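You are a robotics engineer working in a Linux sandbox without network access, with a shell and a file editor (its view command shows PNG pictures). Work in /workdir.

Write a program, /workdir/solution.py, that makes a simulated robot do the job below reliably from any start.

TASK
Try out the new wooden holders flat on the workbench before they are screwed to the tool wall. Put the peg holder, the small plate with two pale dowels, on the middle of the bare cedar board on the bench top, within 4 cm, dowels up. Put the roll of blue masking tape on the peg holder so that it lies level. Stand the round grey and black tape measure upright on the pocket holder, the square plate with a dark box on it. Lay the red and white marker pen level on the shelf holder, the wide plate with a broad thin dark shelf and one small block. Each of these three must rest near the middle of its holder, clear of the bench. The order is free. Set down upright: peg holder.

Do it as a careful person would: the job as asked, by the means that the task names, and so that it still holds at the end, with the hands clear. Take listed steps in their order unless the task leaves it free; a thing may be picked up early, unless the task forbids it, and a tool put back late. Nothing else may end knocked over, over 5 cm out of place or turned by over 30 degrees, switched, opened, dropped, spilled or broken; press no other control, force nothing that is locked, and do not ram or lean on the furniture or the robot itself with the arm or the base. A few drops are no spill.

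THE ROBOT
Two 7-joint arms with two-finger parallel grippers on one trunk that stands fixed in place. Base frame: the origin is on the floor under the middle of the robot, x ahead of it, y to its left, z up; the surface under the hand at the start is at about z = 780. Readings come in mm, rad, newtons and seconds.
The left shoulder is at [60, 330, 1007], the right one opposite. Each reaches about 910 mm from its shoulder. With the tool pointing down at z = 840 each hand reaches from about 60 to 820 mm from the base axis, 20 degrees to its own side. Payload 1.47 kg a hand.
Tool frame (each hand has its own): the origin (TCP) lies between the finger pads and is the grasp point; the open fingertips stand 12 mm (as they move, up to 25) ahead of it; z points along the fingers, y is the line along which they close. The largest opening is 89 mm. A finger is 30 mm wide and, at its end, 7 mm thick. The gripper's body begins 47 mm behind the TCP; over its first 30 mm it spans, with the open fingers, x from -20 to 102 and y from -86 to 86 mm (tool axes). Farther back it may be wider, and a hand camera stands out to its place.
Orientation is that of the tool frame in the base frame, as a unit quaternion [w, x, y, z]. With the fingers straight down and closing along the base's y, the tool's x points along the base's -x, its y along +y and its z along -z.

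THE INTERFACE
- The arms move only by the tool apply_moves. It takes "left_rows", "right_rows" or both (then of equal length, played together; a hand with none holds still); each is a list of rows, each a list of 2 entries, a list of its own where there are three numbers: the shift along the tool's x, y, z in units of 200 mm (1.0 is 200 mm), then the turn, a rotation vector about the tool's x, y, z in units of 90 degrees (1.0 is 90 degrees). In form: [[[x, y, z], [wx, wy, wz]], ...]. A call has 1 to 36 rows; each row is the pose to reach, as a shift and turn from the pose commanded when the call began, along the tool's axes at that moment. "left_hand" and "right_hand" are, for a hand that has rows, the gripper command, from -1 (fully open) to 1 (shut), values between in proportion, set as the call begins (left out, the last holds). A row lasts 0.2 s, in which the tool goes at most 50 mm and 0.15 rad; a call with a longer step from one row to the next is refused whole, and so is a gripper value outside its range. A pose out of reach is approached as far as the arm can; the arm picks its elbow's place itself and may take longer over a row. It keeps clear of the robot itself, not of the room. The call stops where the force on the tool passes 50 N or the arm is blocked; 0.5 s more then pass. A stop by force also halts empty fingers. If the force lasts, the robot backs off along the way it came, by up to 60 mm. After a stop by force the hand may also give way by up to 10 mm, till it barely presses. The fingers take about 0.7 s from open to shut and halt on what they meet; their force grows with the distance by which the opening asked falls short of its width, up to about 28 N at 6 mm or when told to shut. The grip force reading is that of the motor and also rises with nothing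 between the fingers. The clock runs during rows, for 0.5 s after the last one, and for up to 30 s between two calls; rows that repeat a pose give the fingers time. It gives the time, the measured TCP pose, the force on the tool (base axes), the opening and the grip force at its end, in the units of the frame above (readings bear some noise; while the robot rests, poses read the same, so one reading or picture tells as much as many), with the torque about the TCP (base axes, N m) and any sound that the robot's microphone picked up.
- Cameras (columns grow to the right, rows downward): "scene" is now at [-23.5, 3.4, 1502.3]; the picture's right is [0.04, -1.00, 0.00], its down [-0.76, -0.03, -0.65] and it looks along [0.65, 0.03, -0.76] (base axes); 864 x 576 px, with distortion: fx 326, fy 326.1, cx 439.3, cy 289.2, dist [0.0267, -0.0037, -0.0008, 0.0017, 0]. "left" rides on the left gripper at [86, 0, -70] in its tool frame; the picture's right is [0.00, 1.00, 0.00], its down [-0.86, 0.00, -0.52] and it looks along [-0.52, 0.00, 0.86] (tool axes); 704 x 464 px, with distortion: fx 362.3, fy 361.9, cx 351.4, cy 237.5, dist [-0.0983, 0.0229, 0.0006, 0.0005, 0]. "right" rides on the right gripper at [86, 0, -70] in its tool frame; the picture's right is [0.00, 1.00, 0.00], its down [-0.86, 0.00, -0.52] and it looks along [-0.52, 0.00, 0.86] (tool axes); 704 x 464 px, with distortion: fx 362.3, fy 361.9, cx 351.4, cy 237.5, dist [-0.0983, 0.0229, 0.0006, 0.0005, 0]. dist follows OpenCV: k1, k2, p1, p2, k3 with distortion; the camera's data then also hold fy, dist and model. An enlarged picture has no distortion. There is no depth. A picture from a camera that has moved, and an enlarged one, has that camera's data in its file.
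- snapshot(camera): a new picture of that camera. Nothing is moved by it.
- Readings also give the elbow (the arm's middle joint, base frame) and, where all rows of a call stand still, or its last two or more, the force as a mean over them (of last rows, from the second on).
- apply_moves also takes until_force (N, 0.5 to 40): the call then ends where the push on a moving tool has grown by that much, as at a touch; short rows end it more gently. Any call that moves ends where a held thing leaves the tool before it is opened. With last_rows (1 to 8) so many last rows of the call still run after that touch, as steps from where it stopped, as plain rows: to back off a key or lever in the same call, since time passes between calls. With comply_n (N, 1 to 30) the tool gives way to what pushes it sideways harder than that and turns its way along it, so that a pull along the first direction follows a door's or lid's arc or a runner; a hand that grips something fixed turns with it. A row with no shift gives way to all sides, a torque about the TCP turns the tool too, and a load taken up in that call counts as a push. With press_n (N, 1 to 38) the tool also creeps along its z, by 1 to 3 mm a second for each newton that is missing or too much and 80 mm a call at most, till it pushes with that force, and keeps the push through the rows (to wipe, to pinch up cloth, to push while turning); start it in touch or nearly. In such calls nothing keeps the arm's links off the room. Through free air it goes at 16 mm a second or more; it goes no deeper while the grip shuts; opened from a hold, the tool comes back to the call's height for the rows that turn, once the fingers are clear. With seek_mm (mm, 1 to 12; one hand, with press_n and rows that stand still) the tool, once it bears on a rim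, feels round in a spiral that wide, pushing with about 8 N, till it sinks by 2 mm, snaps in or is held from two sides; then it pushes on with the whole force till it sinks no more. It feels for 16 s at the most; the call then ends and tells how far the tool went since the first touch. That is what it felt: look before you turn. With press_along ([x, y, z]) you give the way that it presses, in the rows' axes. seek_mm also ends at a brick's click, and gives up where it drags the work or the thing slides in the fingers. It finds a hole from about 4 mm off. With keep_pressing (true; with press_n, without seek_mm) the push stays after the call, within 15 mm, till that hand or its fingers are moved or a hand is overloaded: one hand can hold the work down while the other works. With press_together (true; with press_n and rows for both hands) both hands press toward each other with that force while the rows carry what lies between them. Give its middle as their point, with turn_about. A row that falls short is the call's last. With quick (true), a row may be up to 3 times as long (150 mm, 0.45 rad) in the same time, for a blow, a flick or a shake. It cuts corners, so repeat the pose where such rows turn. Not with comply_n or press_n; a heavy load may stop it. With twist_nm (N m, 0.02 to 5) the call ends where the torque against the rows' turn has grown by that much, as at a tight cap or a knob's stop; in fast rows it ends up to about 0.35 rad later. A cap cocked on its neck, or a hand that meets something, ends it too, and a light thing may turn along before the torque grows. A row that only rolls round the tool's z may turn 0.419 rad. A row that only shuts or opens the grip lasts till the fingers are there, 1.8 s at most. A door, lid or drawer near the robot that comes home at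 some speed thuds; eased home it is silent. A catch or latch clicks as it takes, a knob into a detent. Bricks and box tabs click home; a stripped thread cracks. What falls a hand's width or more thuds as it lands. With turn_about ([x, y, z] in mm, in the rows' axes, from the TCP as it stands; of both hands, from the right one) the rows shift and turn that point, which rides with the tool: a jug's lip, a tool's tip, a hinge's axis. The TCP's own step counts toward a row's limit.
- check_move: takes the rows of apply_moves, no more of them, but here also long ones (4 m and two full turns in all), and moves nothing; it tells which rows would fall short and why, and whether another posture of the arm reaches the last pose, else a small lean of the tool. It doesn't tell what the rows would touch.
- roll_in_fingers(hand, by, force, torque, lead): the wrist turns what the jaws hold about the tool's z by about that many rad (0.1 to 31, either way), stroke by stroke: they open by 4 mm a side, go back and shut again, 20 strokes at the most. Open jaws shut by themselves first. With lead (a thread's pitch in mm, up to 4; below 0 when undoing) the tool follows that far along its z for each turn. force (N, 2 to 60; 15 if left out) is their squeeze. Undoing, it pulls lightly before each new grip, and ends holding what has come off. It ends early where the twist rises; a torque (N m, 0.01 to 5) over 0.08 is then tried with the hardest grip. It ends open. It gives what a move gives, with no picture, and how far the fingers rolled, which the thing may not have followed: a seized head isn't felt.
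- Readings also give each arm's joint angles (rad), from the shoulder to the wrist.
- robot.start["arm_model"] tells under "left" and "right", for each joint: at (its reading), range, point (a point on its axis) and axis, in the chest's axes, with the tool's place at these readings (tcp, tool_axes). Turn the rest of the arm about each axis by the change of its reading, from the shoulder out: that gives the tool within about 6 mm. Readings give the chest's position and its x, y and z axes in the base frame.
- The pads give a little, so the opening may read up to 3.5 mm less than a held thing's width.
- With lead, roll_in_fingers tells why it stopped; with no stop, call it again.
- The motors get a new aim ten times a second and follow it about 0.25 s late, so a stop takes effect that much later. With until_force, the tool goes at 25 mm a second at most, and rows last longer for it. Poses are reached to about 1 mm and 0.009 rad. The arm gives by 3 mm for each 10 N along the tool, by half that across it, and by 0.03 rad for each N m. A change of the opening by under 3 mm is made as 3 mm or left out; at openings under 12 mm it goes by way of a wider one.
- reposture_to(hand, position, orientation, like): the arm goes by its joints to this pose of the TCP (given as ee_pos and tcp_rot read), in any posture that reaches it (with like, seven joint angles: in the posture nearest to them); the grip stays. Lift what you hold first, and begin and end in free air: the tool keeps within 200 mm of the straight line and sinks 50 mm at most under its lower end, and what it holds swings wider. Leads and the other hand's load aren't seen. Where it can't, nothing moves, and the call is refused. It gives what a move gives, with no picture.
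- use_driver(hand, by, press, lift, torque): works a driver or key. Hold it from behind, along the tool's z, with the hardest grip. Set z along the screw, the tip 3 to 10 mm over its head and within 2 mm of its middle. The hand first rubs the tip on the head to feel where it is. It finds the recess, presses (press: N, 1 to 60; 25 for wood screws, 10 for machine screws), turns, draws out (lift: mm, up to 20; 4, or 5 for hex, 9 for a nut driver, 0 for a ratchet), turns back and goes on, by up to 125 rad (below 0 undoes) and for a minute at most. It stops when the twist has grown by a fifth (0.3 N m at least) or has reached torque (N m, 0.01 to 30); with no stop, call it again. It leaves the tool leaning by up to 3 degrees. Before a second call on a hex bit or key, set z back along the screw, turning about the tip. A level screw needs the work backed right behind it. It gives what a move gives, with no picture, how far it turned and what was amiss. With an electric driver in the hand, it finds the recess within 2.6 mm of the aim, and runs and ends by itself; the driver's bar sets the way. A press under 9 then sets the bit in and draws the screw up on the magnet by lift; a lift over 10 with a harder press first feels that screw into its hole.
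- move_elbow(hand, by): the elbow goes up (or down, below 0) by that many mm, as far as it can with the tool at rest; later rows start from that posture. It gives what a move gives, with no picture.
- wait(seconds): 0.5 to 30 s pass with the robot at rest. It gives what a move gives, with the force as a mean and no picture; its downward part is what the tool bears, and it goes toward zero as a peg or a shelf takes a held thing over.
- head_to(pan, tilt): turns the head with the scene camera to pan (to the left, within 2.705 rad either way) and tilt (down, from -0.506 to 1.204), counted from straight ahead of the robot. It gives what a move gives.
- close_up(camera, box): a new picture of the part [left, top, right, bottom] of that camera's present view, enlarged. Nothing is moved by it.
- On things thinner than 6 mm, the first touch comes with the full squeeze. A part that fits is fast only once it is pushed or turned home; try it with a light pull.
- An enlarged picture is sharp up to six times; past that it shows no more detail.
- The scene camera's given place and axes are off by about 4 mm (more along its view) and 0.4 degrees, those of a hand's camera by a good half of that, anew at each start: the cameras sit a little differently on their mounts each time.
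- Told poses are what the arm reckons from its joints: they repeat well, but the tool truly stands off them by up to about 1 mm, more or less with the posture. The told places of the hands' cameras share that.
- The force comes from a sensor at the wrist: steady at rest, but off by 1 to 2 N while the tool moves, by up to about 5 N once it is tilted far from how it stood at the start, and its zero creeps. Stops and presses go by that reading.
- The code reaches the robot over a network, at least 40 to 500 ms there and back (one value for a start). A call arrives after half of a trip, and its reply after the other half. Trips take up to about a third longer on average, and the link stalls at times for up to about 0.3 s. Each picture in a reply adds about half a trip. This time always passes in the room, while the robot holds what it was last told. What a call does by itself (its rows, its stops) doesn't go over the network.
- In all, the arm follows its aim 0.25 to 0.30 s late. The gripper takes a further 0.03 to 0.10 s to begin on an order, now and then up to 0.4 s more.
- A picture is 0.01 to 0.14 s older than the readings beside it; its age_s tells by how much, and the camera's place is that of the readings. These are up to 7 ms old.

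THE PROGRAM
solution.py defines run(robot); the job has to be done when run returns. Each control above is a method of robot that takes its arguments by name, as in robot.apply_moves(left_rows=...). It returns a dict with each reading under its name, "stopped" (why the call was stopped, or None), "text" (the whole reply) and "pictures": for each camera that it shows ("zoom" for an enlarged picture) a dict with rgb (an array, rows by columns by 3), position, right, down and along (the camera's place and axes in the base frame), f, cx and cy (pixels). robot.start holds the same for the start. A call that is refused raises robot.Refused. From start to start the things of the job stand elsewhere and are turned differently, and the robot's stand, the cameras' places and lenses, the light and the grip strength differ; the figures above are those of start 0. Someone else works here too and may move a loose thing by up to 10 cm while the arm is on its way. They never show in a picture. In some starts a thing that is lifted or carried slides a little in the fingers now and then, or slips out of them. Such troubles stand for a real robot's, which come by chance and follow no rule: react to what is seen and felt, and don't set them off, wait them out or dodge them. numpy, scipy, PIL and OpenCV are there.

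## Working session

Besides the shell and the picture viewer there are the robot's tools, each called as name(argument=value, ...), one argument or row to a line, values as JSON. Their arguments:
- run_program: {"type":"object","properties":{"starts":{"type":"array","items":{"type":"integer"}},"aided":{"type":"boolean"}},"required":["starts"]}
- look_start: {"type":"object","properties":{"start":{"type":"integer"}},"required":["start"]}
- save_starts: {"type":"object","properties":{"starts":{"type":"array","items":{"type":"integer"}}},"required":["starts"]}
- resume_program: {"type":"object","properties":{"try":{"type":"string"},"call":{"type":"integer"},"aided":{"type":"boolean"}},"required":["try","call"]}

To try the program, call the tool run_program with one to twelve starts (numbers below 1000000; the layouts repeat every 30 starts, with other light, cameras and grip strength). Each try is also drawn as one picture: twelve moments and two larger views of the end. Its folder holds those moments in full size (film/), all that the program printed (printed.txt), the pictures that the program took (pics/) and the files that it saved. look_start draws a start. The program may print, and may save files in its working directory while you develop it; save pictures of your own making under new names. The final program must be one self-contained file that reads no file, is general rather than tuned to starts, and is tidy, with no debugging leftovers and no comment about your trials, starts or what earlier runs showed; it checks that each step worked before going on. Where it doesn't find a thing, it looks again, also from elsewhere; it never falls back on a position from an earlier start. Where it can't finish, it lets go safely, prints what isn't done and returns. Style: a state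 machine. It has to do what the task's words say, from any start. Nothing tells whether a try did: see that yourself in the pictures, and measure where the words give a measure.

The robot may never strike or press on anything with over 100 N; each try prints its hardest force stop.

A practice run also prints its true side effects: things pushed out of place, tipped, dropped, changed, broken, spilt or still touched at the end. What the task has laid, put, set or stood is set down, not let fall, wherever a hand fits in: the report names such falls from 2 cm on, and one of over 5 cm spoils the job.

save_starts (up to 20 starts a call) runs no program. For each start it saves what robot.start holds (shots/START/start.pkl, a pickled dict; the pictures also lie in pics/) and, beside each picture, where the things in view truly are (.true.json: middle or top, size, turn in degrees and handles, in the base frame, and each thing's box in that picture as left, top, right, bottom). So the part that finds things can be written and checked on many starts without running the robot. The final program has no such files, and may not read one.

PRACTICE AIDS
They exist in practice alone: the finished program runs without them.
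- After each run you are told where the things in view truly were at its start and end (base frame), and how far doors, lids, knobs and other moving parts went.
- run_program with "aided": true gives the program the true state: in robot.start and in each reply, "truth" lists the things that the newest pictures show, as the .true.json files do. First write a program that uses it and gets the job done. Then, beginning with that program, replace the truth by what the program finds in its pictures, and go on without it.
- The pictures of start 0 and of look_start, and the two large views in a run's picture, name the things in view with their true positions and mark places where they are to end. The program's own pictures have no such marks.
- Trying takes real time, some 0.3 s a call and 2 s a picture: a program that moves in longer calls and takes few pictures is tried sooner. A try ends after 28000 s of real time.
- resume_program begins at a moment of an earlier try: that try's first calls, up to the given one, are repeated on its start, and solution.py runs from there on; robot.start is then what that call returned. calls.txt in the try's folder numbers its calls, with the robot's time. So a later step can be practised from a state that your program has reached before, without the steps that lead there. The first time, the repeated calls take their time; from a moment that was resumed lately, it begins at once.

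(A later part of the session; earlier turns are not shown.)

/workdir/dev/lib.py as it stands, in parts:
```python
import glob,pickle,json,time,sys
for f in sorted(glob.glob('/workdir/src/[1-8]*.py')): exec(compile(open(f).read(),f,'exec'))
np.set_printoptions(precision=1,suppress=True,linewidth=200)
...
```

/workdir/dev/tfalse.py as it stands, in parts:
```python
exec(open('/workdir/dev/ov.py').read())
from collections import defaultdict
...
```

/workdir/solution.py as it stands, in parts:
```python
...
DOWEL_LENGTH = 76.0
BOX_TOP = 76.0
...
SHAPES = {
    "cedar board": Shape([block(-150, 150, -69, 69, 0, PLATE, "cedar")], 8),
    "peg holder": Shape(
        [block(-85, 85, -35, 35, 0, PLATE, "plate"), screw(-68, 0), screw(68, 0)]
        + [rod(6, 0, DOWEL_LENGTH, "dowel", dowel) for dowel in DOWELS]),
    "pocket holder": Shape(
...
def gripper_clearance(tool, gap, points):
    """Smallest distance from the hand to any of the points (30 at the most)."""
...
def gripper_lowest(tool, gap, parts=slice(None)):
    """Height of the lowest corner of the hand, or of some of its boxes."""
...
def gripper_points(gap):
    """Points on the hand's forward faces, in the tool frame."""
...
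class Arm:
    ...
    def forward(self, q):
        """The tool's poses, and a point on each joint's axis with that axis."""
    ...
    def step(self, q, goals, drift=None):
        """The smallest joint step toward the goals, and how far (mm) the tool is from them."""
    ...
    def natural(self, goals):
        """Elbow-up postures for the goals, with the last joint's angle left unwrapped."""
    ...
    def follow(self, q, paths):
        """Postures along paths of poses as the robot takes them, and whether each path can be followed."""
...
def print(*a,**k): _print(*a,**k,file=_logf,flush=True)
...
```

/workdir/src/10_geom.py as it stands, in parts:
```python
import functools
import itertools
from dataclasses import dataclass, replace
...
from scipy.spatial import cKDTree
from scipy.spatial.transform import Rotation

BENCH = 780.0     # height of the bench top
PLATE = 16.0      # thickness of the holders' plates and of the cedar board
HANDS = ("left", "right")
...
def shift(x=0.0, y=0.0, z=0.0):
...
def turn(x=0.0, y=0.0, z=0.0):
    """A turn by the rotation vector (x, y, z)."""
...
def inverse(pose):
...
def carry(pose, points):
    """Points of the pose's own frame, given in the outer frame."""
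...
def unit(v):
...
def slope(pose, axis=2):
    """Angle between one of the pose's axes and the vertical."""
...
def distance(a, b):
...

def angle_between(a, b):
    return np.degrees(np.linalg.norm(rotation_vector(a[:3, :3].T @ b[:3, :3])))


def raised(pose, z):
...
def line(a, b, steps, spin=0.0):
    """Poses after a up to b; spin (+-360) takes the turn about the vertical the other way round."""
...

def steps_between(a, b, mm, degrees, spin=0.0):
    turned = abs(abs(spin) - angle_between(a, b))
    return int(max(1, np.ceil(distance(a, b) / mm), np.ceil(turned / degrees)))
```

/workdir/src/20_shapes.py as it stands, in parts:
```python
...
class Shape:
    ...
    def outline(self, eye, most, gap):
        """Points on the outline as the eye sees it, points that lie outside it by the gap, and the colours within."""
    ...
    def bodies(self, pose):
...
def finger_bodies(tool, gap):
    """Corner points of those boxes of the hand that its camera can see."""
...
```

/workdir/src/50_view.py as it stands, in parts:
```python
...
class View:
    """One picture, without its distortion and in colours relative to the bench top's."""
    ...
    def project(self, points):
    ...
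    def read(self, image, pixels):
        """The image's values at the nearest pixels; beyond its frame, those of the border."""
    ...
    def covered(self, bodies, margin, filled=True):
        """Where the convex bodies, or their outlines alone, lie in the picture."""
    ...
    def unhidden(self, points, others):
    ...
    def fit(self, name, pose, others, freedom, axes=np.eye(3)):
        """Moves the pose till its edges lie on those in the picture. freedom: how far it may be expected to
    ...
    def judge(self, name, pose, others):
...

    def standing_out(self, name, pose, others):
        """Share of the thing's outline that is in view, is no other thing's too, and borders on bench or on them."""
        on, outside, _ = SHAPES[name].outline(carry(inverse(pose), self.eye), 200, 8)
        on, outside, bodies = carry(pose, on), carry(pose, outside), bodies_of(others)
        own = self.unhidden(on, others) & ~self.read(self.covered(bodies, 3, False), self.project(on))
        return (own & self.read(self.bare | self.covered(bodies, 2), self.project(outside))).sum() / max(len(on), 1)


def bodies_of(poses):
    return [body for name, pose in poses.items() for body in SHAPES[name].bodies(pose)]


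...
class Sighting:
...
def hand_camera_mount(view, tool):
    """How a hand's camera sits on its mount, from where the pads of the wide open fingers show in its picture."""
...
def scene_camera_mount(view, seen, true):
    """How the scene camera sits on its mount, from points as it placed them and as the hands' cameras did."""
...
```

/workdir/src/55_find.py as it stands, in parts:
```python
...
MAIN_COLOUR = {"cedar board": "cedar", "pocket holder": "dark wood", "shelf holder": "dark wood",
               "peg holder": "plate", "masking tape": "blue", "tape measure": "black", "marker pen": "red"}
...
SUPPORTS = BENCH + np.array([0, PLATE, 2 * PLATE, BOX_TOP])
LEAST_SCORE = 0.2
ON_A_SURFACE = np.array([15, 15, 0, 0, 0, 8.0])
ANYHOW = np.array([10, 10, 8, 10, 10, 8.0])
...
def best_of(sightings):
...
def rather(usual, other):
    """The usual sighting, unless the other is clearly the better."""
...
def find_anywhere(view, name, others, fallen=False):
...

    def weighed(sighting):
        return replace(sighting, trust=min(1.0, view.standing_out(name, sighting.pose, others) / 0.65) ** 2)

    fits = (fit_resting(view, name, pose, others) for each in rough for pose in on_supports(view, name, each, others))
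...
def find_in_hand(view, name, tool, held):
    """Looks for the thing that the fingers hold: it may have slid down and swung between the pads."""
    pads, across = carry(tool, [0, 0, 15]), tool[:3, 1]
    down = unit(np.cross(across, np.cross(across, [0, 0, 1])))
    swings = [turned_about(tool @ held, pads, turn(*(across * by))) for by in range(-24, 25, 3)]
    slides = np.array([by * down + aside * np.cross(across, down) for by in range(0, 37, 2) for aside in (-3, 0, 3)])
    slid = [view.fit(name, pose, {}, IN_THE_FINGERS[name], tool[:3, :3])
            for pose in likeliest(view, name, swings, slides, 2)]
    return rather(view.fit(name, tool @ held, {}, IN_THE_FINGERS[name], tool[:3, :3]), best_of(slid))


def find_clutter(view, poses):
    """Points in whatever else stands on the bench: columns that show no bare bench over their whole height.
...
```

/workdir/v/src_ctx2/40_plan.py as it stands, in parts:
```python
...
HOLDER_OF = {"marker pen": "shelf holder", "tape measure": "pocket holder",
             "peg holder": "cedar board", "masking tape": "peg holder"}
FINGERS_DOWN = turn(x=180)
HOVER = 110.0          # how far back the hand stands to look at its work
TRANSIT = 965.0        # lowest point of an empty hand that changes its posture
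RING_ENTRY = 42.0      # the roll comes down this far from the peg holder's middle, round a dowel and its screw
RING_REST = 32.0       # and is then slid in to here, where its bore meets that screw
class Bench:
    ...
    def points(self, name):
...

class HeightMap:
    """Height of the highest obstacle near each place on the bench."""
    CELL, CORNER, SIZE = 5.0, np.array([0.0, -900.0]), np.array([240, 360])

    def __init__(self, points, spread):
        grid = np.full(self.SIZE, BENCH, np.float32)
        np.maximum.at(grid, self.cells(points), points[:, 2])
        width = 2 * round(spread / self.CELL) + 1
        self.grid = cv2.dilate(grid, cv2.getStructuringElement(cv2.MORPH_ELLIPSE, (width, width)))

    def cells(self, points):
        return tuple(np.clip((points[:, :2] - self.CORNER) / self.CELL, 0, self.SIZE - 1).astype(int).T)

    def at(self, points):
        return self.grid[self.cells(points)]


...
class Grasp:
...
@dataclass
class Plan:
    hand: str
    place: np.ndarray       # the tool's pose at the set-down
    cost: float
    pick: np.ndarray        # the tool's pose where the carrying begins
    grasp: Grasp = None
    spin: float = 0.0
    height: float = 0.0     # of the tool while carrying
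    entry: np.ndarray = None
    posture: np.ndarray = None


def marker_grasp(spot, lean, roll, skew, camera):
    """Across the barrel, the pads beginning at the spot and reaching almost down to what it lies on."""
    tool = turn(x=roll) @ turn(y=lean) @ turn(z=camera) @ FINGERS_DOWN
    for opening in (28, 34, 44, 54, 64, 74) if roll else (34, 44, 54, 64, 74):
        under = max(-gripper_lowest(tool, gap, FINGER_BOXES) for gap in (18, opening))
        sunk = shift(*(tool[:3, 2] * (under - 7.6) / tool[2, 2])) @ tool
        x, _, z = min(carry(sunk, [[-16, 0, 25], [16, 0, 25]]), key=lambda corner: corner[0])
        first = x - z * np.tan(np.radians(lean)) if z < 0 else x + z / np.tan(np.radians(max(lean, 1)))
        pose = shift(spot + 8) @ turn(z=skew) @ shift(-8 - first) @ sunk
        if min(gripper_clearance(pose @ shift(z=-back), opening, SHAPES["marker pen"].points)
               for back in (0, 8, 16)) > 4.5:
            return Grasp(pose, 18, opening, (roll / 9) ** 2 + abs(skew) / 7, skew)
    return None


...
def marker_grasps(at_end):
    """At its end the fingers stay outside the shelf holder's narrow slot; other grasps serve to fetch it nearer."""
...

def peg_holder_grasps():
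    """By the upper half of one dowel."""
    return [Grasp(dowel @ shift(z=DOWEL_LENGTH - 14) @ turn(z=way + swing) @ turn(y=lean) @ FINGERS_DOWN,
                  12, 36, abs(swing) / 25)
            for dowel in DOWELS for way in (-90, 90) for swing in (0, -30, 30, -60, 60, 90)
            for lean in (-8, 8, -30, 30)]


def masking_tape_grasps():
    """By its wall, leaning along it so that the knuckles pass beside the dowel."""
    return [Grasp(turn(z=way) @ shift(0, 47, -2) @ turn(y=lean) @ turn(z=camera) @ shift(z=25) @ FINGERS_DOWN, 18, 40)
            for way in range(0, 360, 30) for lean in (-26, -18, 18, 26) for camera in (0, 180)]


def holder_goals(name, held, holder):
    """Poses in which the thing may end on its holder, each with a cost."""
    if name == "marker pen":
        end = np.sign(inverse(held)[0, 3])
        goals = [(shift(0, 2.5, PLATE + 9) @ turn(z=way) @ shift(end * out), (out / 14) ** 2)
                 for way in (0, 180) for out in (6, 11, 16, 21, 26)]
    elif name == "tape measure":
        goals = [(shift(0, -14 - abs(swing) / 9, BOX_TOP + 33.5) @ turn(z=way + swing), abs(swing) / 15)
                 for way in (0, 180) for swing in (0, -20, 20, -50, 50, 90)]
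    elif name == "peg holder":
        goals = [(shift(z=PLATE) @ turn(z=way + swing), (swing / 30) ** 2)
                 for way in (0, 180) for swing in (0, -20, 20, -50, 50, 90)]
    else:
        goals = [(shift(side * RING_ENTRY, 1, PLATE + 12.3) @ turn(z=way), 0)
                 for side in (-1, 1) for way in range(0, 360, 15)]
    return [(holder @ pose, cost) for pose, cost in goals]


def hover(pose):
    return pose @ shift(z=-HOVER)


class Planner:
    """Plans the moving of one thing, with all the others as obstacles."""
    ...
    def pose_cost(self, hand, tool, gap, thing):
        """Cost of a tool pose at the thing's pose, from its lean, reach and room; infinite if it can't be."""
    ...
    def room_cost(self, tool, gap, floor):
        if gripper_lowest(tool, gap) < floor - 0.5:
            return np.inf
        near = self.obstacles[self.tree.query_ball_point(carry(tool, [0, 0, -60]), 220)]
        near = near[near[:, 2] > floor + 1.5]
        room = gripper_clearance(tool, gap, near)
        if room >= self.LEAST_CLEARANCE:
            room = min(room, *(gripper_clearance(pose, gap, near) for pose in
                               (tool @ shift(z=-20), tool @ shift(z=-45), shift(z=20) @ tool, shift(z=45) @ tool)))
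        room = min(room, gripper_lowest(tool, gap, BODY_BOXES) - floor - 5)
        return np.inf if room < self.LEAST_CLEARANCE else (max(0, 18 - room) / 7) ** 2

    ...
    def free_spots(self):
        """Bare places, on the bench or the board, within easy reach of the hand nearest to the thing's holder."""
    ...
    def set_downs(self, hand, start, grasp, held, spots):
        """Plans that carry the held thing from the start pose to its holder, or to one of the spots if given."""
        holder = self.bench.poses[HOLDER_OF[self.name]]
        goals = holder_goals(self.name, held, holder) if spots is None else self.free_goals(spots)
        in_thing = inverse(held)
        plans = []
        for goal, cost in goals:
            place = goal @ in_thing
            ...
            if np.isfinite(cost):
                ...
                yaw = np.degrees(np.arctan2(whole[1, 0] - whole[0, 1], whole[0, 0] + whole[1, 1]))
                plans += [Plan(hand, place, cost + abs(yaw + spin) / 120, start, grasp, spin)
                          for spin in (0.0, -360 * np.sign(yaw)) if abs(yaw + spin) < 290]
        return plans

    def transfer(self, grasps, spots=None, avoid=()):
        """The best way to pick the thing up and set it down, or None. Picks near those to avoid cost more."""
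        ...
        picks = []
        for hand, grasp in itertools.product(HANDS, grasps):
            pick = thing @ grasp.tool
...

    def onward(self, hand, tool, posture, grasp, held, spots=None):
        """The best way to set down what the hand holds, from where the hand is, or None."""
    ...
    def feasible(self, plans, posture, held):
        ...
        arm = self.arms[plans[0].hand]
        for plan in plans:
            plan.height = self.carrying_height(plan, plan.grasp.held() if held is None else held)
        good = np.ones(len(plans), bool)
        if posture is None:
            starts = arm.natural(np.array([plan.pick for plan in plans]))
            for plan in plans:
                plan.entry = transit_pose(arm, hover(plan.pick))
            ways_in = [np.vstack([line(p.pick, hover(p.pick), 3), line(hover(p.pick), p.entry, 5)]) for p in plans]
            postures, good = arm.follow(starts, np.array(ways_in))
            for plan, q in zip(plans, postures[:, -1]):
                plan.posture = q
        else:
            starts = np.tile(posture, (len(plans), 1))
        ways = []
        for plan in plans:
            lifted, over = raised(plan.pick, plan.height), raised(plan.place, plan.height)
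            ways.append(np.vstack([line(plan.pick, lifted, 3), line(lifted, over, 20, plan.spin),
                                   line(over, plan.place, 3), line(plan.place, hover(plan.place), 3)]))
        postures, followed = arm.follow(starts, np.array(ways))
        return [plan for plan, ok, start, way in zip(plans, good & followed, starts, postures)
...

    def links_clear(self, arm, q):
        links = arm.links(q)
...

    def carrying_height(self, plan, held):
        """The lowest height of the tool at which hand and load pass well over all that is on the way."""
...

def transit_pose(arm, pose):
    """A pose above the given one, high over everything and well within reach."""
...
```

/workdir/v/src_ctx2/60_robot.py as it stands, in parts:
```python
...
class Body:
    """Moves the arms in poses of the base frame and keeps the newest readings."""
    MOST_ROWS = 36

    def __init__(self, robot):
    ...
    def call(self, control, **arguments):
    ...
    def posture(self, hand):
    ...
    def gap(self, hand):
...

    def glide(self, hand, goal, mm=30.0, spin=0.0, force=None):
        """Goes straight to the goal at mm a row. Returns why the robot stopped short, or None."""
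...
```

```bash
cd /workdir; python3 - <<'E'
def edit(p,*pairs):
    s=open(p).read()
    for a,b in pairs:
        if isinstance(a,tuple): a=s[s.index(a[0]):s.index(a[1]) if a[1] else None]
        assert s.count(a)==1,(p,a,s.count(a))
        s=s.replace(a,b)
    open(p,'w').write(s)
open('dev/edit.py','w').write('''def edit(p,*pairs):
    s=open(p).read()
    for a,b in pairs:
        if isinstance(a,tuple): a=s[s.index(a[0]):s.index(a[1],s.index(a[0])) if a[1] else None]
        assert s.count(a)==1,(p,a,s.count(a))
        s=s.replace(a,b)
    open(p,'w').write(s)
''')
edit('src/10_geom.py',
 ('import functools\n','import enum\nimport functools\n'),
 ('import Rotation\n','import Rotation, Slerp\n'),
 (('def steps_between',None),'''def evenly(poses, mm, degrees):
    """Poses along the chain of poses, after its first, in equal steps of at most so many mm and degrees."""
    poses = np.array(poses)
    ends = np.cumsum([0] + [max(distance(a, b) / mm, angle_between(a, b) / degrees, 1e-6)
                            for a, b in zip(poses, poses[1:])])
    marks = np.linspace(0, ends[-1], int(np.ceil(ends[-1])) + 1)[1:]
    steps = np.tile(np.eye(4), (len(marks), 1, 1))
    steps[:, :3, :3] = Slerp(ends, Rotation.from_matrix(poses[:, :3, :3]))(marks).as_matrix()
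    steps[:, :3, 3] = np.transpose([np.interp(marks, ends, poses[:, axis, 3]) for axis in range(3)])
    return steps
'''),
 ('def angle_between','''def sideways(a, b):
    """Distance between two poses, seen from above."""
    return np.linalg.norm(a[:2, 3] - b[:2, 3])


def angle_between'''))
edit('src/50_view.py',
 (('    def standing_out','def bodies_of'),'''    def standing_out(self, name, pose, others, lookalikes):
        """Share of the thing's visible outline that borders on bench or a known thing and is no lookalike's."""
        on, outside, _ = SHAPES[name].outline(carry(inverse(pose), self.eye), 200, 8)
        on, outside = carry(pose, on), carry(pose, outside)
        borrowed = self.read(self.covered(bodies_of(lookalikes), 3, False), self.project(on))
        framed = self.read(self.bare | self.covered(bodies_of(others), 2), self.project(outside))
        shown = self.unhidden(on, others)
        return (shown & framed & ~borrowed).sum() / max(shown.sum(), 1)


'''))
edit('src/55_find.py',
 ('LEAST_SCORE = 0.2\n',''),
 ('''        return replace(sighting, trust=min(1.0, view.standing_out(name, sighting.pose, others) / 0.65) ** 2)
''','''        if name not in ("peg holder", "tape measure"):
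            return sighting
        wooden = {other: pose for other, pose in others.items() if name == "peg holder" and other not in HOLDER_OF}
        share = view.standing_out(name, sighting.pose, others, wooden)
        return replace(sighting, trust=min(1.0, share / 0.7) ** 2 * min(1.0, sighting.in_view / 0.75))
'''),
 ('''    def weighed(sighting):
''','''    def weighed(sighting):
        """Wood and black are common colours here, so such a thing has to stand out to be believed."""
'''),
 ("for by in range(0, 37, 2) for aside in (-3, 0, 3)])","for by in range(-10, 37, 2) for aside in (-3, 0, 3)])"))
edit('src/40_plan.py',
 (('RING_ENTRY = 42.0','class HeightMap'),'''HEADROOM = 45.0        # under a carried thing, which may slide down in the fingers
RING_ENTRY = 42.0      # the roll comes down this far from the peg holder's middle, round a dowel and its screw
RING_REST = 32.0       # and is then slid in to here, where its bore meets that screw
# How high over its holder's origin each thing rests, and how far from the middle it may.
SEATS = {"marker pen": (PLATE + 9, 34), "tape measure": (BOX_TOP + 33.5, 30),
         "peg holder": (PLATE, 30), "masking tape": (PLATE + 12.3, 42)}


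class Bench:
    """What is known of the things on the bench."""

    def __init__(self, poses=(), clutter=np.zeros((0, 3))):
        self.poses, self.clutter = dict(poses), clutter

    def others(self, name):
        return {other: pose for other, pose in self.poses.items() if other != name}

    def obstacles(self, without):
        return np.vstack([self.clutter] + [carry(pose, SHAPES[name].points)
                                           for name, pose in self.others(without).items()])

    def on_holder(self, name):
        """The thing's pose in the frame of its holder; far off if one of them hasn't been found."""
        if name in self.poses and HOLDER_OF[name] in self.poses:
            return inverse(self.poses[HOLDER_OF[name]]) @ self.poses[name]
        return shift(z=1000)

    def seated(self, name):
        """Whether the thing rests on its holder as the task asks."""
        pose, (height, reach) = self.on_holder(name), SEATS[name]
        tilt = {"marker pen": abs(90 - slope(pose, 0)), "masking tape": 90 - abs(90 - slope(pose))}
        return abs(pose[2, 3] - height) < 6 and np.hypot(*pose[:2, 3]) < reach and tilt.get(name, slope(pose)) < 6

    def update(self, name, pose):
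        """Takes a thing's new pose; what is seated on it goes along."""
        for rider, holder in HOLDER_OF.items():
            if holder == name and self.seated(rider):
                self.update(rider, pose @ self.on_holder(rider))
        self.poses[name] = pose


'''),
 (('class Plan:','def marker_grasp'),'''class Plan:
    hand: str
    grasp: Grasp
    pick: np.ndarray            # the tool's pose where the carrying begins
    place: np.ndarray           # the tool's pose at the set-down
    goal: np.ndarray            # the thing's pose there
    spin: float
    cost: float
    way: np.ndarray = None      # the tool's poses from above the pick to above the place
    posture: np.ndarray = None  # of the arm, high over the pick


'''),
 (('def peg_holder_grasps','def holder_goals'),'''def peg_holder_grasps():
    """By the upper half of one dowel; or lower down and aslant, to stand it up from lying."""
    ways = [(14, swing, lean, abs(swing) / 25) for swing in (0, -30, 30, -60, 60, 90) for lean in (-8, 8, -30, 30)]
    ways += [(down, 0, lean, 3) for down in (14, 28, 40) for lean in (-54, -42, 42, 54)]
    return [Grasp(dowel @ shift(z=DOWEL_LENGTH - down) @ turn(z=side + swing) @ turn(y=lean) @ FINGERS_DOWN, 12, 36, cost)
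            for dowel in DOWELS for side in (-90, 90) for down, swing, lean, cost in ways]


def masking_tape_grasps():
    """By its wall, leaning along it so that the knuckles pass beside the dowel."""
    return [Grasp(turn(z=way) @ shift(0, 47, up) @ turn(y=side * lean) @ turn(z=camera) @ shift(z=25) @ FINGERS_DOWN,
                  18, 40)
            for way in range(0, 360, 30) for lean, up in ((18, -2), (26, -2), (42, 1)) for side in (-1, 1)
            for camera in (0, 180)]


def grasps_for(name, to_holder):
    if name == "marker pen":
        return marker_grasps(to_holder)
    return {"tape measure": tape_measure_grasps, "peg holder": peg_holder_grasps,
            "masking tape": masking_tape_grasps}[name]()


'''),
 (('    if name == "marker pen":\n        end','def hover'),'''    if name == "marker pen":
        end = np.sign(inverse(held)[0, 3])
        goals = [(shift(0, 2.5) @ turn(z=way) @ shift(end * out), (out / 14) ** 2)
                 for way in (0, 180) for out in (6, 11, 16, 21, 26)]
    elif name == "tape measure":
        goals = [(shift(0, -14 - abs(swing) / 9) @ turn(z=way + swing), abs(swing) / 15)
                 for way in (0, 180) for swing in (0, -20, 20, -50, 50, 90)]
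    elif name == "peg holder":
        goals = [(turn(z=way + swing), (swing / 30) ** 2) for way in (0, 180) for swing in (0, -20, 20, -50, 50, 90)]
    else:
        goals = [(shift(side * RING_ENTRY, 1) @ turn(z=way), 0) for side in (-1, 1) for way in range(0, 360, 15)]
    return [(holder @ shift(z=SEATS[name][0]) @ pose, cost) for pose, cost in goals]


'''),
 ('''            room = min(room, *(gripper_clearance(pose, gap, near) for pose in
                               (tool @ shift(z=-20), tool @ shift(z=-45), shift(z=20) @ tool, shift(z=45) @ tool)))
''','''            passing = [tool @ shift(z=-back) for back in (20, 45, 80)] + [shift(z=up) @ tool for up in (20, 45)]
            room = min(room, *(gripper_clearance(pose, gap, near) for pose in passing))
'''),
 ('''                plans += [Plan(hand, place, cost + abs(yaw + spin) / 120, start, grasp, spin)
''','''                cost += sideways(start, place) / 1000
                plans += [Plan(hand, grasp, start, place, goal, spin, cost + abs(yaw + spin) / 120)
'''),
 ('    def transfer(self, grasps, spots=None, avoid=()):','    def transfer(self, spots=None, avoid=()):'),
 ('in itertools.product(HANDS, grasps):','in itertools.product(HANDS, grasps_for(self.name, spots is None)):'),
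 (('        for plan in plans:\n            plan.height','    def links_clear'),'''        for plan in plans:
            plan.way = self.carrying_way(plan, plan.grasp.held() if held is None else held)
        good = np.ones(len(plans), bool)
        if posture is None:
            starts = arm.natural(np.array([plan.pick for plan in plans]))
            ways_in = [np.vstack([line(plan.pick, hover(plan.pick), 3),
                                  line(hover(plan.pick), transit_pose(arm, hover(plan.pick)), 5)]) for plan in plans]
            postures, good = arm.follow(starts, np.array(ways_in))
            for plan, q in zip(plans, postures[:, -1]):
                plan.posture = q
        else:
            starts = np.tile(posture, (len(plans), 1))
        ways = [np.vstack([line(plan.pick, plan.way[0], 3), plan.way[1:], line(plan.way[-1], plan.place, 3),
                           line(plan.place, hover(plan.place), 3)]) for plan in plans]
        postures, followed = arm.follow(starts, np.array(ways))
        return [plan for plan, ok, start, way in zip(plans, good & followed, starts, postures)
                if ok and all(self.links_clear(arm, q) for q in (start, *way[2::5], way[-4]))]

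'''),
 (('    def carrying_height','def transit_pose'),'''    def carrying_way(self, plan, held):
        """Poses from above the pick to above the place, each as low as lets hand and load pass well over all near."""
        load = np.vstack([carry(held, SHAPES[self.name].points[::7]), gripper_points(plan.grasp.width)])
        way = np.vstack([[raised(plan.pick, 0)], line(raised(plan.pick, 0), raised(plan.place, 0), 20, plan.spin)])
        swept = load @ way[:, :3, :3].transpose(0, 2, 1) + way[:, None, :3, 3]
        under = self.heights.at(swept.reshape(-1, 3)).reshape(len(way), -1)
        needed = (under - swept[..., 2]).max(1) + HEADROOM
        needed[0] = max(needed[0], plan.pick[2, 3])
        along = np.r_[0, np.cumsum(np.linalg.norm(np.diff(swept, axis=0), axis=2).max(1))]
        way[:, 2, 3] = (needed - np.maximum(np.abs(along[:, None] - along) - along[1], 0) / 2).max(1)
        return way


'''))
edit('src/60_robot.py',
 ('    MOST_ROWS = 36\n','    ROWS_A_CALL = 26\n'),
 (('    def glide',None),'''    def follow(self, hand, poses, mm=25.0, force=None):
        """Goes through the poses at mm a row, till a touch of that force if given. Tells whether it got there."""
        steps = evenly([self.tool(hand), *poses], mm, 6.0)
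        guard = {} if force is None else {"until_force": force}
        for first in range(0, len(steps), self.ROWS_A_CALL):
            chunk = steps[first:first + self.ROWS_A_CALL]
            if self.call("apply_moves", **{hand + "_rows": self.rows(hand, chunk)}, **guard)["stopped"]:
                return False
            if distance(self.tool(hand), chunk[-1]) > 10 or angle_between(self.tool(hand), chunk[-1]) > 3:
                return False
        return True

    def glide(self, hand, goal, mm=25.0, force=None):
        return self.follow(hand, [goal], mm, force)

    def set_gap(self, hand, gap):
        still = [[[0, 0, 0], [0, 0, 0]]] * 3
        self.call("apply_moves", **{hand + "_rows": still, hand + "_hand": 1 - 2 * gap / 89})

    def rise(self, hand):
        tool = self.tool(hand)
        if gripper_lowest(tool, 89) < TRANSIT - 10:
            self.glide(hand, transit_pose(self.arms[hand], tool), 40)

    def reposture(self, hand, posture):
        """Takes the empty hand, high over the bench, to this posture. Tells whether it got there."""
        self.rise(hand)
        pose = self.arms[hand].forward(posture[None])[0][0]
        x, y, z, w = Rotation.from_matrix(pose[:3, :3]).as_quat().tolist()
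        try:
            self.call("reposture_to", hand=hand, position=pose[:3, 3].tolist(), orientation=[w, x, y, z],
                      like=posture.tolist())
        except self.robot.Refused:
            return False
        return distance(self.tool(hand), pose) < 15

    def park(self, *hands):
        """Takes the hands out of the scene camera's view."""
        for hand in hands:
            if np.abs(self.posture(hand) - Arm.PARKED[0]).max() > 0.2:
                self.reposture(hand, Arm.PARKED[0])
'''))
E
cat > src/00_doc.py <<'E'
"""Tries out the wooden holders on the workbench.

The peg holder goes on the middle of the cedar board, the roll of masking tape on the peg holder, the tape measure
on the pocket holder and the marker pen on the shelf holder. Things are found by fitting their shapes to the
cameras' pictures. A state machine (Job) moves them one by one, and looks and feels after each step.
"""
E
cat > src/70_eyes.py <<'E'


# ---------------------------------------------------------------------------
# Looking at the bench
# ---------------------------------------------------------------------------

class Sight(enum.Enum):
    SEEN = enum.auto()
    HIDDEN = enum.auto()    # its place doesn't show
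    GONE = enum.auto()      # its place shows, and it is neither there nor elsewhere in the picture


class Eyes:
    """Takes pictures and keeps the bench's poses up to date with them."""
    SURE, GOOD, FAR_OFF, DOUBTFUL, FAINT = 0.55, 0.45, 0.42, 0.35, 0.28    # scores of sightings

    def __init__(self, body, bench):
        self.body, self.bench = body, bench
        self.handled = set()
        self.mounts, self.first_views = {"scene": np.eye(4)}, []
        for hand in HANDS:
            picture = body.readings["pictures"][hand]
            self.mounts[hand] = hand_camera_mount(View(picture, {}), body.tool(hand))
            self.first_views.append(self.hand_view(hand, picture))
        self.scene_picture = body.readings["pictures"]["scene"]

    def hand_view(self, hand, picture):
        fingers = finger_bodies(self.body.tool(hand), self.body.gap(hand))
        return View(picture, self.bench.poses, fingers, self.mounts[hand])

    def look(self, hand):
        return self.hand_view(hand, self.body.call("snapshot", camera=hand)["pictures"][hand])

    def overview(self):
        """An enlarged picture of the whole bench top."""
        f, cx, cy = (self.scene_picture[key] for key in ("f", "cx", "cy"))
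        rows, columns = np.shape(self.scene_picture["rgb"])[:2]
        half = min(0.72 * f, cx, columns - cx, 1.5 * cy, 1.5 * (rows - cy))
        box = [int(cx - half), int(cy - half / 1.5), int(cx + half), int(cy + half / 1.5)]
        return self.body.call("close_up", camera="scene", box=box)["pictures"]["zoom"]

    def scene_view(self, picture):
        return View(picture, self.bench.poses, mount=self.mounts["scene"])

    def survey(self):
        """Looks for all things with the scene camera, and returns those that are missing."""
        picture = self.overview()
        if self.first_views:
            self.align_scene_camera(self.scene_view(picture))
        view = self.scene_view(picture)
        missing = [name for name in MAIN_COLOUR if self.locate(view, name) is Sight.GONE]
        if not missing and not self.handled:
            self.bench.clutter = find_clutter(view, self.bench.poses)
        return missing

    def align_scene_camera(self, view):
        """Makes the scene camera agree with what the hands' cameras saw at the start."""
        seen, true = [], []
        for name in MAIN_COLOUR:
            self.locate(view, name, upright=True)
        for hand_view, (name, pose) in itertools.product(self.first_views, self.bench.poses.items()):
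            sighting = find_near(hand_view, name, pose, self.bench.others(name))
            if sighting.score > self.GOOD and sighting.in_view > 0.6:
                seen.append(carry(pose, SHAPES[name].centre))
                true.append(carry(sighting.pose, SHAPES[name].centre))
        if seen:
            self.mounts["scene"] = scene_camera_mount(view, np.array(seen), np.array(true))
        self.first_views = []

    def locate(self, view, name, upright=False):
        """Looks for the thing where it was, then all over the picture, then also as it would lie after a fall."""
        others, was = self.bench.others(name), self.bench.poses.get(name)
        near = Sighting(np.eye(4)) if was is None else find_near(view, name, was, others, name in self.handled)
        best = near
        if name in self.handled and was is None:
            searches = [(True, 1.0)]
        else:
            searches = [(False, self.SURE)] + [(True, self.DOUBTFUL)] * (name in HOLDER_OF and not upright)
        for fallen, enough in searches:
            if best.score < enough:
                far = find_anywhere(view, name, others, fallen)
                best = rather(best, far) if far.score > self.FAR_OFF else best
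        if best.score > self.FAINT and (best is not near or near.in_view > 0.4):
            self.bench.update(name, best.pose)
            return Sight.SEEN
        return Sight.HIDDEN if was is not None and view.judge(name, was, others).in_view < 0.5 else Sight.GONE

    def refresh(self, view, without):
        """Sharpens the poses of the other things that show well."""
        for name in self.bench.others(without):
            sighting = view.fit(name, self.bench.poses[name], self.bench.others(name), ON_A_SURFACE)
            if sighting.score > self.GOOD and sighting.in_view > 0.6:
                self.bench.update(name, sighting.pose)

    def load(self, view, hand, name, held):
        """The pose in the tool frame of the thing that the hand holds. The thing is then masked in the view."""
        tool = self.body.tool(hand)
        sighting = find_in_hand(view, name, tool, held)
        pose = self.bench.poses[name] = sighting.pose if sighting.score > self.FAINT else tool @ held
        view.open &= ~view.covered(SHAPES[name].bodies(pose), 5)
        return inverse(tool) @ pose
E
cat > src/80_job.py <<'E'


# ---------------------------------------------------------------------------
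# The state machine
# ---------------------------------------------------------------------------

class State(enum.Enum):
    SURVEY = "survey"
    LOOK_AGAIN = "look_again"
    CHOOSE = "choose"
    APPROACH = "approach"
    AIM = "aim"
    BACK_OFF = "back_off"
    GRIP = "grip"
    CARRY = "carry_over"
    SEEK_HOLDER = "seek_holder"
    LOWER = "lower"
    TOUCH_DOWN = "touch_down"
    LIFT_AGAIN = "lift_again"
    PUT_BACK = "put_back"
    RELEASE = "release"
    LOST = "lost"
    FINISH = "finish"
    DONE = None


class Job:
    """Each state is a method that does one step, checks it, and returns the next state."""
    MOST_TRIES = 9          # approaches to one thing
    MOST_LOOKS = 9          # while one thing is carried
    AWKWARD = 6.5           # the cost from which a thing is first fetched to a handier place
    TOUCH, BUMP = 3.5, 6.0  # newtons
    VIEWPOINTS = [(hand, shift(x, side * y, z) @ turn(z=180) @ FINGERS_DOWN)
                  for hand, side in zip(HANDS, (1, -1)) for x, z in ((400, 1080), (640, 1020)) for y in (120, 360)]

    def __init__(self, robot):
        self.body, self.bench = Body(robot), Bench()
        self.eyes = Eyes(self.body, self.bench)
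        self.tries = dict.fromkeys(HOLDER_OF, 0)
        self.fetched = set()    # things that were last set down in a handier place
        self.bad_picks = []
        self.missing = []
        self.name = self.plan = self.spots = self.held = None
        self.standoffs, self.trail, self.looks = [], [], 0

    def run(self):
        self.body.call("head_to", pan=0.0, tilt=0.9)
        state = State.SURVEY
        while state is not State.DONE:
            state = getattr(self, state.value)()

    @property
    def hand(self):
        return self.plan.hand

    @property
    def tool(self):
        return self.body.tool(self.hand)

    def planner(self, clutter=True):
        return Planner(self.body.arms, self.bench if clutter else Bench(self.bench.poses), self.name)

    def holds(self):
        return self.body.gap(self.hand) > self.plan.grasp.width - 7

    def look_at_load(self):
        view = self.eyes.look(self.hand)
        self.held = self.eyes.load(view, self.hand, self.name, self.held)
        self.looks += 1
        return view

    def survey(self):
        self.body.park(*HANDS)
        self.missing = self.eyes.survey()
        return State.LOOK_AGAIN if self.missing else State.CHOOSE

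    def look_again(self):
        """Looks for the missing things with the hands' cameras, from above one part of the bench after another."""
        likely = self.bench.poses.get(self.missing[0], self.trail[-1] if self.trail else shift(500))
        for hand, pose in sorted(self.VIEWPOINTS, key=lambda each: sideways(each[1] @ shift(-120), likely)):
            self.body.park(*(other for other in HANDS if other != hand))
            if self.body.reposture(hand, self.body.arms[hand].natural(pose[None])[0]):
                view = self.eyes.look(hand)
                self.missing = [name for name in self.missing if self.eyes.locate(view, name) is not Sight.SEEN]
            if not self.missing:
                break
        for name in self.missing:
            self.bench.poses.pop(name, None)
        return State.CHOOSE

    def choose(self):
        """Takes up the first thing that isn't on its holder yet and can be moved."""
        for name, holder in HOLDER_OF.items():
            if self.bench.seated(name) or name not in self.bench.poses or holder not in self.bench.poses:
                continue
            roll = self.bench.on_holder("masking tape")
            in_the_way = name == "peg holder" and roll[2, 3] > PLATE + 6 and np.linalg.norm(roll[:3, 3]) < 100
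            self.name = "masking tape" if in_the_way else name
            if self.tries[self.name] < self.MOST_TRIES and any(
                    self.make_plan(self.planner(clutter), in_the_way) for clutter in (True, False)):
                self.tries[self.name] += 1
                return State.APPROACH
        return State.FINISH

    def make_plan(self, planner, aside):
        """Plans the way to the holder, or else to a free spot. Tells whether there is one."""
        self.plan, self.spots = None if aside else planner.transfer(None, self.bad_picks), None
        awkward = self.name == "marker pen" and self.name not in self.fetched
        if self.plan is None or awkward and self.plan.cost > self.AWKWARD:
            spots = planner.free_spots()
            fetch = planner.transfer(spots, self.bad_picks)
            if fetch:
                self.plan, self.spots = fetch, spots
        return self.plan is not None

    def approach(self):
        self.body.park(*(other for other in HANDS if other != self.hand))
        if not self.body.reposture(self.hand, self.plan.posture):
            self.bad_picks.append(self.plan.pick)
            return State.SURVEY
        self.body.set_gap(self.hand, self.plan.grasp.opening)
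        self.standoffs = [HOVER, 40, 0]
        return State.AIM

    def aim(self):
        """Comes one stage nearer to the thing, and looks whether it still lies as planned."""
        back = self.standoffs.pop(0)
        if not self.body.glide(self.hand, self.plan.pick @ shift(z=-back), *((25,) if back == HOVER else (5, self.BUMP))):
            self.bad_picks.append(self.plan.pick)
            self.missing = [self.name]
            return State.BACK_OFF
        view = self.eyes.look(self.hand)
        self.missing = [self.name] if self.eyes.locate(view, self.name) is Sight.GONE else []
        self.eyes.refresh(view, self.name)
        thing = self.bench.poses[self.name]
        pick = thing @ self.plan.grasp.tool
        most = 15 if back == HOVER else 8
        if self.missing or distance(pick, self.plan.pick) > most or angle_between(pick, self.plan.pick) > most:
            return State.BACK_OFF
        if back == HOVER and np.isinf(self.planner(False).pose_cost(self.hand, pick, self.plan.grasp.opening, thing)):
            return State.BACK_OFF
        self.plan.pick = pick
        return State.AIM if self.standoffs else State.GRIP

    def back_off(self):
        """Draws the open hand back the way it came, to plan anew."""
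        self.body.glide(self.hand, hover(self.plan.pick), 12)
        return State.SURVEY if self.missing else State.CHOOSE

    def grip(self):
        """Shuts the fingers and lifts the thing clear."""
        self.eyes.handled.add(self.name)
        self.fetched.discard(self.name)
        self.body.set_gap(self.hand, 0)
        if abs(self.body.gap(self.hand) - self.plan.grasp.width) > 7:
            self.body.set_gap(self.hand, self.plan.grasp.opening)
            self.bad_picks.append(self.plan.pick)
            self.missing = [self.name]
            return State.BACK_OFF
        self.held, self.looks = self.plan.grasp.held(), 0
        self.trail = [self.tool, raised(self.tool, self.plan.way[0][2, 3])]
        lifted = self.body.glide(self.hand, self.trail[-1], 12)
        if not self.holds():
            return State.LOST
        return State.CARRY if lifted else State.PUT_BACK

    def carry_over(self):
        """Looks at load and holder and goes above the place for them as they are now, till nothing has changed."""
        view = self.look_at_load()
        arrived = sideways(self.tool, self.plan.place) < 15 and angle_between(self.tool, self.plan.place) < 10
        if arrived and not self.spots and self.eyes.locate(view, HOLDER_OF[self.name], True) is Sight.GONE:
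            return State.SEEK_HOLDER
        plan = self.plan_onward()
        if plan is None or self.looks > self.MOST_LOOKS:
            return State.PUT_BACK
        settled = arrived and sideways(plan.place, self.tool) < 15 and angle_between(plan.place, self.tool) < 20
        self.plan = plan
        there = self.body.follow(self.hand, plan.way)
        if not self.holds():
            return State.LOST
        self.trail += list(plan.way)
        if not there:
            return State.LIFT_AGAIN
        return State.LOWER if settled else State.CARRY

    def plan_onward(self):
        """A way on for the load as it hangs; else for the load unswung, as it will settle when it touches down."""
        nominal = self.plan.grasp.held()
        unswung = shift(*(self.held[:3, 3] - nominal[:3, 3])) @ nominal
        for held, clutter in itertools.product((self.held, unswung), (True, False)):
            plan = self.planner(clutter).onward(
                self.hand, self.tool, self.body.posture(self.hand), self.plan.grasp, held, self.spots)
            if plan:
                return plan
        return None

    def seek_holder(self):
        """The holder isn't where it was: looks from higher up, and with the scene camera."""
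        holder = HOLDER_OF[self.name]
        self.trail.append(transit_pose(self.body.arms[self.hand], shift(z=130) @ self.tool))
        self.body.glide(self.hand, self.trail[-1])
        if not self.holds():
            return State.LOST
        seen = (self.eyes.locate(self.look_at_load(), holder, True) is Sight.SEEN
                or self.eyes.locate(self.eyes.scene_view(self.eyes.overview()), holder, True) is Sight.SEEN)
        return State.CARRY if seen else State.PUT_BACK

    def lower(self):
        """Comes down to just above the place, and looks whether load and holder have stayed as they were."""
        free = self.body.glide(self.hand, shift(z=18) @ self.plan.place, 5, self.BUMP)
        if not self.holds():
            return State.LOST
        view = self.look_at_load()
        if not self.spots:
            holder = HOLDER_OF[self.name]
            was = self.bench.poses[holder]
            moved = self.eyes.has_moved(view, holder)
            self.bench.poses[holder] = self.bench.poses[holder] if moved else was
            if moved:
                return State.LIFT_AGAIN
        miss = self.plan.goal[:3, 3] - (self.plan.place @ self.held)[:3, 3]
        if np.hypot(*miss[:2]) > 10 or not free and miss[2] < 8:
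            return State.LIFT_AGAIN
        self.plan.place = shift(*miss) @ self.plan.place
        return State.TOUCH_DOWN

    def touch_down(self):
        """Lowers the load till it bears, and checks that it does so at the height of its seat."""
        if self.name == "masking tape" and not self.spots:
            inward = unit((self.bench.poses["peg holder"] - self.plan.goal)[:3, 3] * [1, 1, 0])
            slide = shift(*(inward * (RING_ENTRY - RING_REST)))
            self.body.follow(self.hand, [shift(z=5) @ self.plan.place, slide @ shift(z=5) @ self.plan.place], 3, self.BUMP)
            self.plan.place, self.plan.goal = slide @ self.plan.place, slide @ self.plan.goal
        bears = self.holds() and not self.body.glide(self.hand, shift(z=-13) @ self.plan.place, 1.2, self.TOUCH)
        if not self.holds():
            return State.LOST
        felt = self.tool[2, 3] - self.plan.place[2, 3]
        self.look_at_load()
        seen = (self.tool @ self.held - self.plan.goal)[2, 3]
        return State.RELEASE if bears and min(abs(felt), abs(seen)) < 10 else State.LIFT_AGAIN

    def lift_again(self):
        self.body.glide(self.hand, raised(self.tool, max(self.tool[2, 3] + 20, self.plan.way[-1][2, 3])), 12)
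        return State.CARRY if self.holds() else State.LOST

    def put_back(self):
        """Carries the load back the way it came and sets it down where it was taken."""
        self.bad_picks.append(self.trail[0])
        self.body.follow(self.hand, self.trail[:0:-1])
        if self.holds():
            self.body.glide(self.hand, shift(z=-8) @ self.trail[0], 2, self.TOUCH)
        if not self.holds():
            return State.LOST
        self.plan.goal = self.trail[0] @ self.plan.grasp.held()
        return State.RELEASE

    def release(self):
        """Opens the fingers, draws back and looks how the thing lies."""
        self.body.set_gap(self.hand, self.plan.grasp.width + 9)
        self.bench.poses[self.name] = self.plan.goal
        if self.spots:
            self.fetched.add(self.name)
        away = hover(self.tool)
        self.body.glide(self.hand, self.tool @ shift(z=-40), 10)
        self.body.glide(self.hand, away)
        view = self.eyes.look(self.hand)
        self.eyes.refresh(view, self.name)
        self.eyes.locate(view, self.name)
        return State.SURVEY

    def lost(self):
        """The thing has left the fingers: it is looked for anew, in whatever way it may lie."""
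        self.trail.append(self.tool)
        del self.bench.poses[self.name]
        return State.SURVEY

    def finish(self):
        self.body.park(*HANDS)
        for name, holder in HOLDER_OF.items():
            if not self.bench.seated(name):
                lacking = [each for each in (name, holder) if each not in self.bench.poses]
                why = f"the {lacking[0]} was not found" if lacking else "no way was found to put it there"
                print(f"Not done: the {name} is not on the {holder}; {why}.")
        return State.DONE


def run(robot):
    Job(robot).run()
E
python3 - <<'E'
import sys; sys.path.insert(0,'/workdir/dev')
from edit import edit
edit('/workdir/src/80_job.py',
 (('        if not self.spots:\n            holder = HOLDER_OF[self.name]\n            was','        miss = self.plan.goal'),'''        if not self.spots and self.eyes.has_moved(view, HOLDER_OF[self.name]):
            return State.LIFT_AGAIN
'''))
edit('/workdir/src/70_eyes.py',
 ('    def refresh(','''    def has_moved(self, view, name):
        """Whether a holder, which hand and load largely hide, is plainly no longer where it was."""
        was, others = self.bench.poses[name], self.bench.others(name)
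        here = view.fit(name, was, others, np.array([1.5, 1.5, 0, 0, 0, 1]))
        if here.score > self.SURE:
            return False
        there = best_of([find_near(view, name, was, others), find_anywhere(view, name, others)])
        if there.score > max(self.FAR_OFF, 1.3 * here.score) and distance(there.pose, was) > 5:
            self.bench.update(name, there.pose)
            return True
        return here.in_view > 0.5 and here.score < 0.1

    def refresh('''))
E
cat > dev/trace.py <<'E'


# ---- dev only
import time as _time, traceback as _tb, pickle as _pickle
np.set_printoptions(precision=1,suppress=True,linewidth=200)
_logf=open('log.txt','w')
def log(*a): print(*a,file=_logf,flush=True)
_SYM={'cedar board':180,'tape measure':180,'masking tape':1}
def _truth_poses(things):
    P={}
    for t in things:
        n={'cedar offcut':'cedar board'}.get(t['name'],t['name'])
        if n in SHAPES: P[n]=t
    return P
class Spy:
    def __init__(s,robot):
        s._r=robot; s.start=robot.start; s.Refused=robot.Refused; s.n=0; s.truth=_truth_poses(robot.start.get('truth',[])); s.log=[('start','',{},s.strip(robot.start))]; s.hook=None
    def strip(s,rep):
        d={k:v for k,v in rep.items() if k!='pictures'}
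        d['pictures']={c:{k:v for k,v in p.items() if k!='rgb'} for c,p in rep.get('pictures',{}).items()}
        return d
    def __getattr__(s,name):
        def f(**a):
            try: rep=getattr(s._r,name)(**a)
            except s.Refused as e:
                log('   REFUSED',name,e); raise
            s.n+=1; s.log.append((name,'',a,s.strip(rep))); s.truth.update(_truth_poses(rep.get('truth',[])))
            if rep.get('stopped'): log('     [%d] stopped:'%s.n,rep['stopped'][:110])
            for l in rep['text'].split('\n'):
                if not any(l.startswith(k) for k in('clock','left_','right_','chest','head pan','taken','left joints allow','right joints allow')) and 'times; it has' not in l and l!=rep.get('stopped'): log('     [%d] text:'%s.n,l[:160])
            return rep
        return f
_spy=None; _job=None
def _err(n,pose):
    t=_spy.truth.get(n)
    if not t: return ''
    d=carry(pose,SHAPES[n].centre)-t['centre']
    return 'err %s tilt %.0f/%d'%(d.round(0),slope(pose),t['tilt'])+(' ERRBIG' if np.linalg.norm(d)>9 else '')
_locate=Eyes.locate; _near=find_near; _any=find_anywhere; _inh=find_in_hand; _notes=[]; _depth=[0]
def find_near(*a,**k):
    g=_near(*a,**k)
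    if not _depth[0]: _notes.append('near %.2f v%.2f'%(g.score,g.in_view))
    return g
def find_anywhere(view,name,others,fallen=False):
    _depth[0]+=1; g=_any(view,name,others,fallen); _depth[0]-=1; _notes.append('%s %.2f'%('fallen' if fallen else 'far',g.score)); return g
def find_in_hand(view,name,tool,held):
    g=_inh(view,name,tool,held); log('     [%d] held %.2f change %s %.0fdeg'%(_spy.n,g.score,(g.pose-tool@held)[:3,3],angle_between(g.pose,tool@held)),_err(name,g.pose)); return g
def _loc(self,view,name,*a,**k):
    del _notes[:]; was=self.bench.poses.get(name); r=_locate(self,view,name,*a,**k); now=self.bench.poses.get(name)
    mv=distance(was,now) if was is not None else -1
    log('     [%d] %s %s %s moved %.0f'%(_spy.n,name,r.name,' '.join(_notes),mv),now[:3,3].round() if now is not None else '',_err(name,now) if now is not None else ''); return r
Eyes.locate=_loc
def _wrap(state):
    f=getattr(Job,state.value)
    def g(self):
        t=_time.process_time(); r=f(self); p=self.plan
        extra=''
        if state is State.CHOOSE and r is State.APPROACH: extra='%s %s cost %.1f lean %.0f skew %.0f %s'%(self.name,p.hand,p.cost,180-slope(p.pick),p.grasp.skew,'FETCH' if self.spots else '')
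        elif p is not None and state not in(State.SURVEY,State.CHOOSE): extra='tcp %s gap %.1f place %s'%(self.tool[:3,3].round(),self.body.gap(self.hand),p.place[:3,3].round())
        log('[%d] t=%.0f cpu %.1f %s -> %s %s'%(_spy.n,self.body.readings['clock'],_time.process_time()-t,state.name,r.name,extra)); return r
    setattr(Job,state.value,g)
def run(robot):
    global _spy,_job
    for s in State:
        if s.value: _wrap(s)
    _spy=Spy(robot)
    try:
        _job=Job(_spy); _job.run()
        for n in HOLDER_OF: log('FINAL',n,_job.bench.on_holder(n)[:3,3],_job.bench.seated(n),'tries',_job.tries[n])
    except Exception: log(_tb.format_exc()); raise
    finally: _pickle.dump(_spy.log,open('log.pkl','wb'))
E
cat > build.sh <<'E'
#!/bin/bash
# build.sh [dev files...]
cd /workdir; cat src/*.py > solution.py; for f in "$@"; do cat dev/$f.py >> solution.py; done; python3 -m pyflakes solution.py 2>/dev/null; python3 -c "import ast;ast.parse(open('/workdir/solution.py').read())"; wc -l solution.py
E
chmod +x build.sh; sed -i "s#src/\[1-8\]\*.py#src/[0-8]*.py#" dev/lib.py; ./build.sh trace
```

```text
1719 solution.py
```

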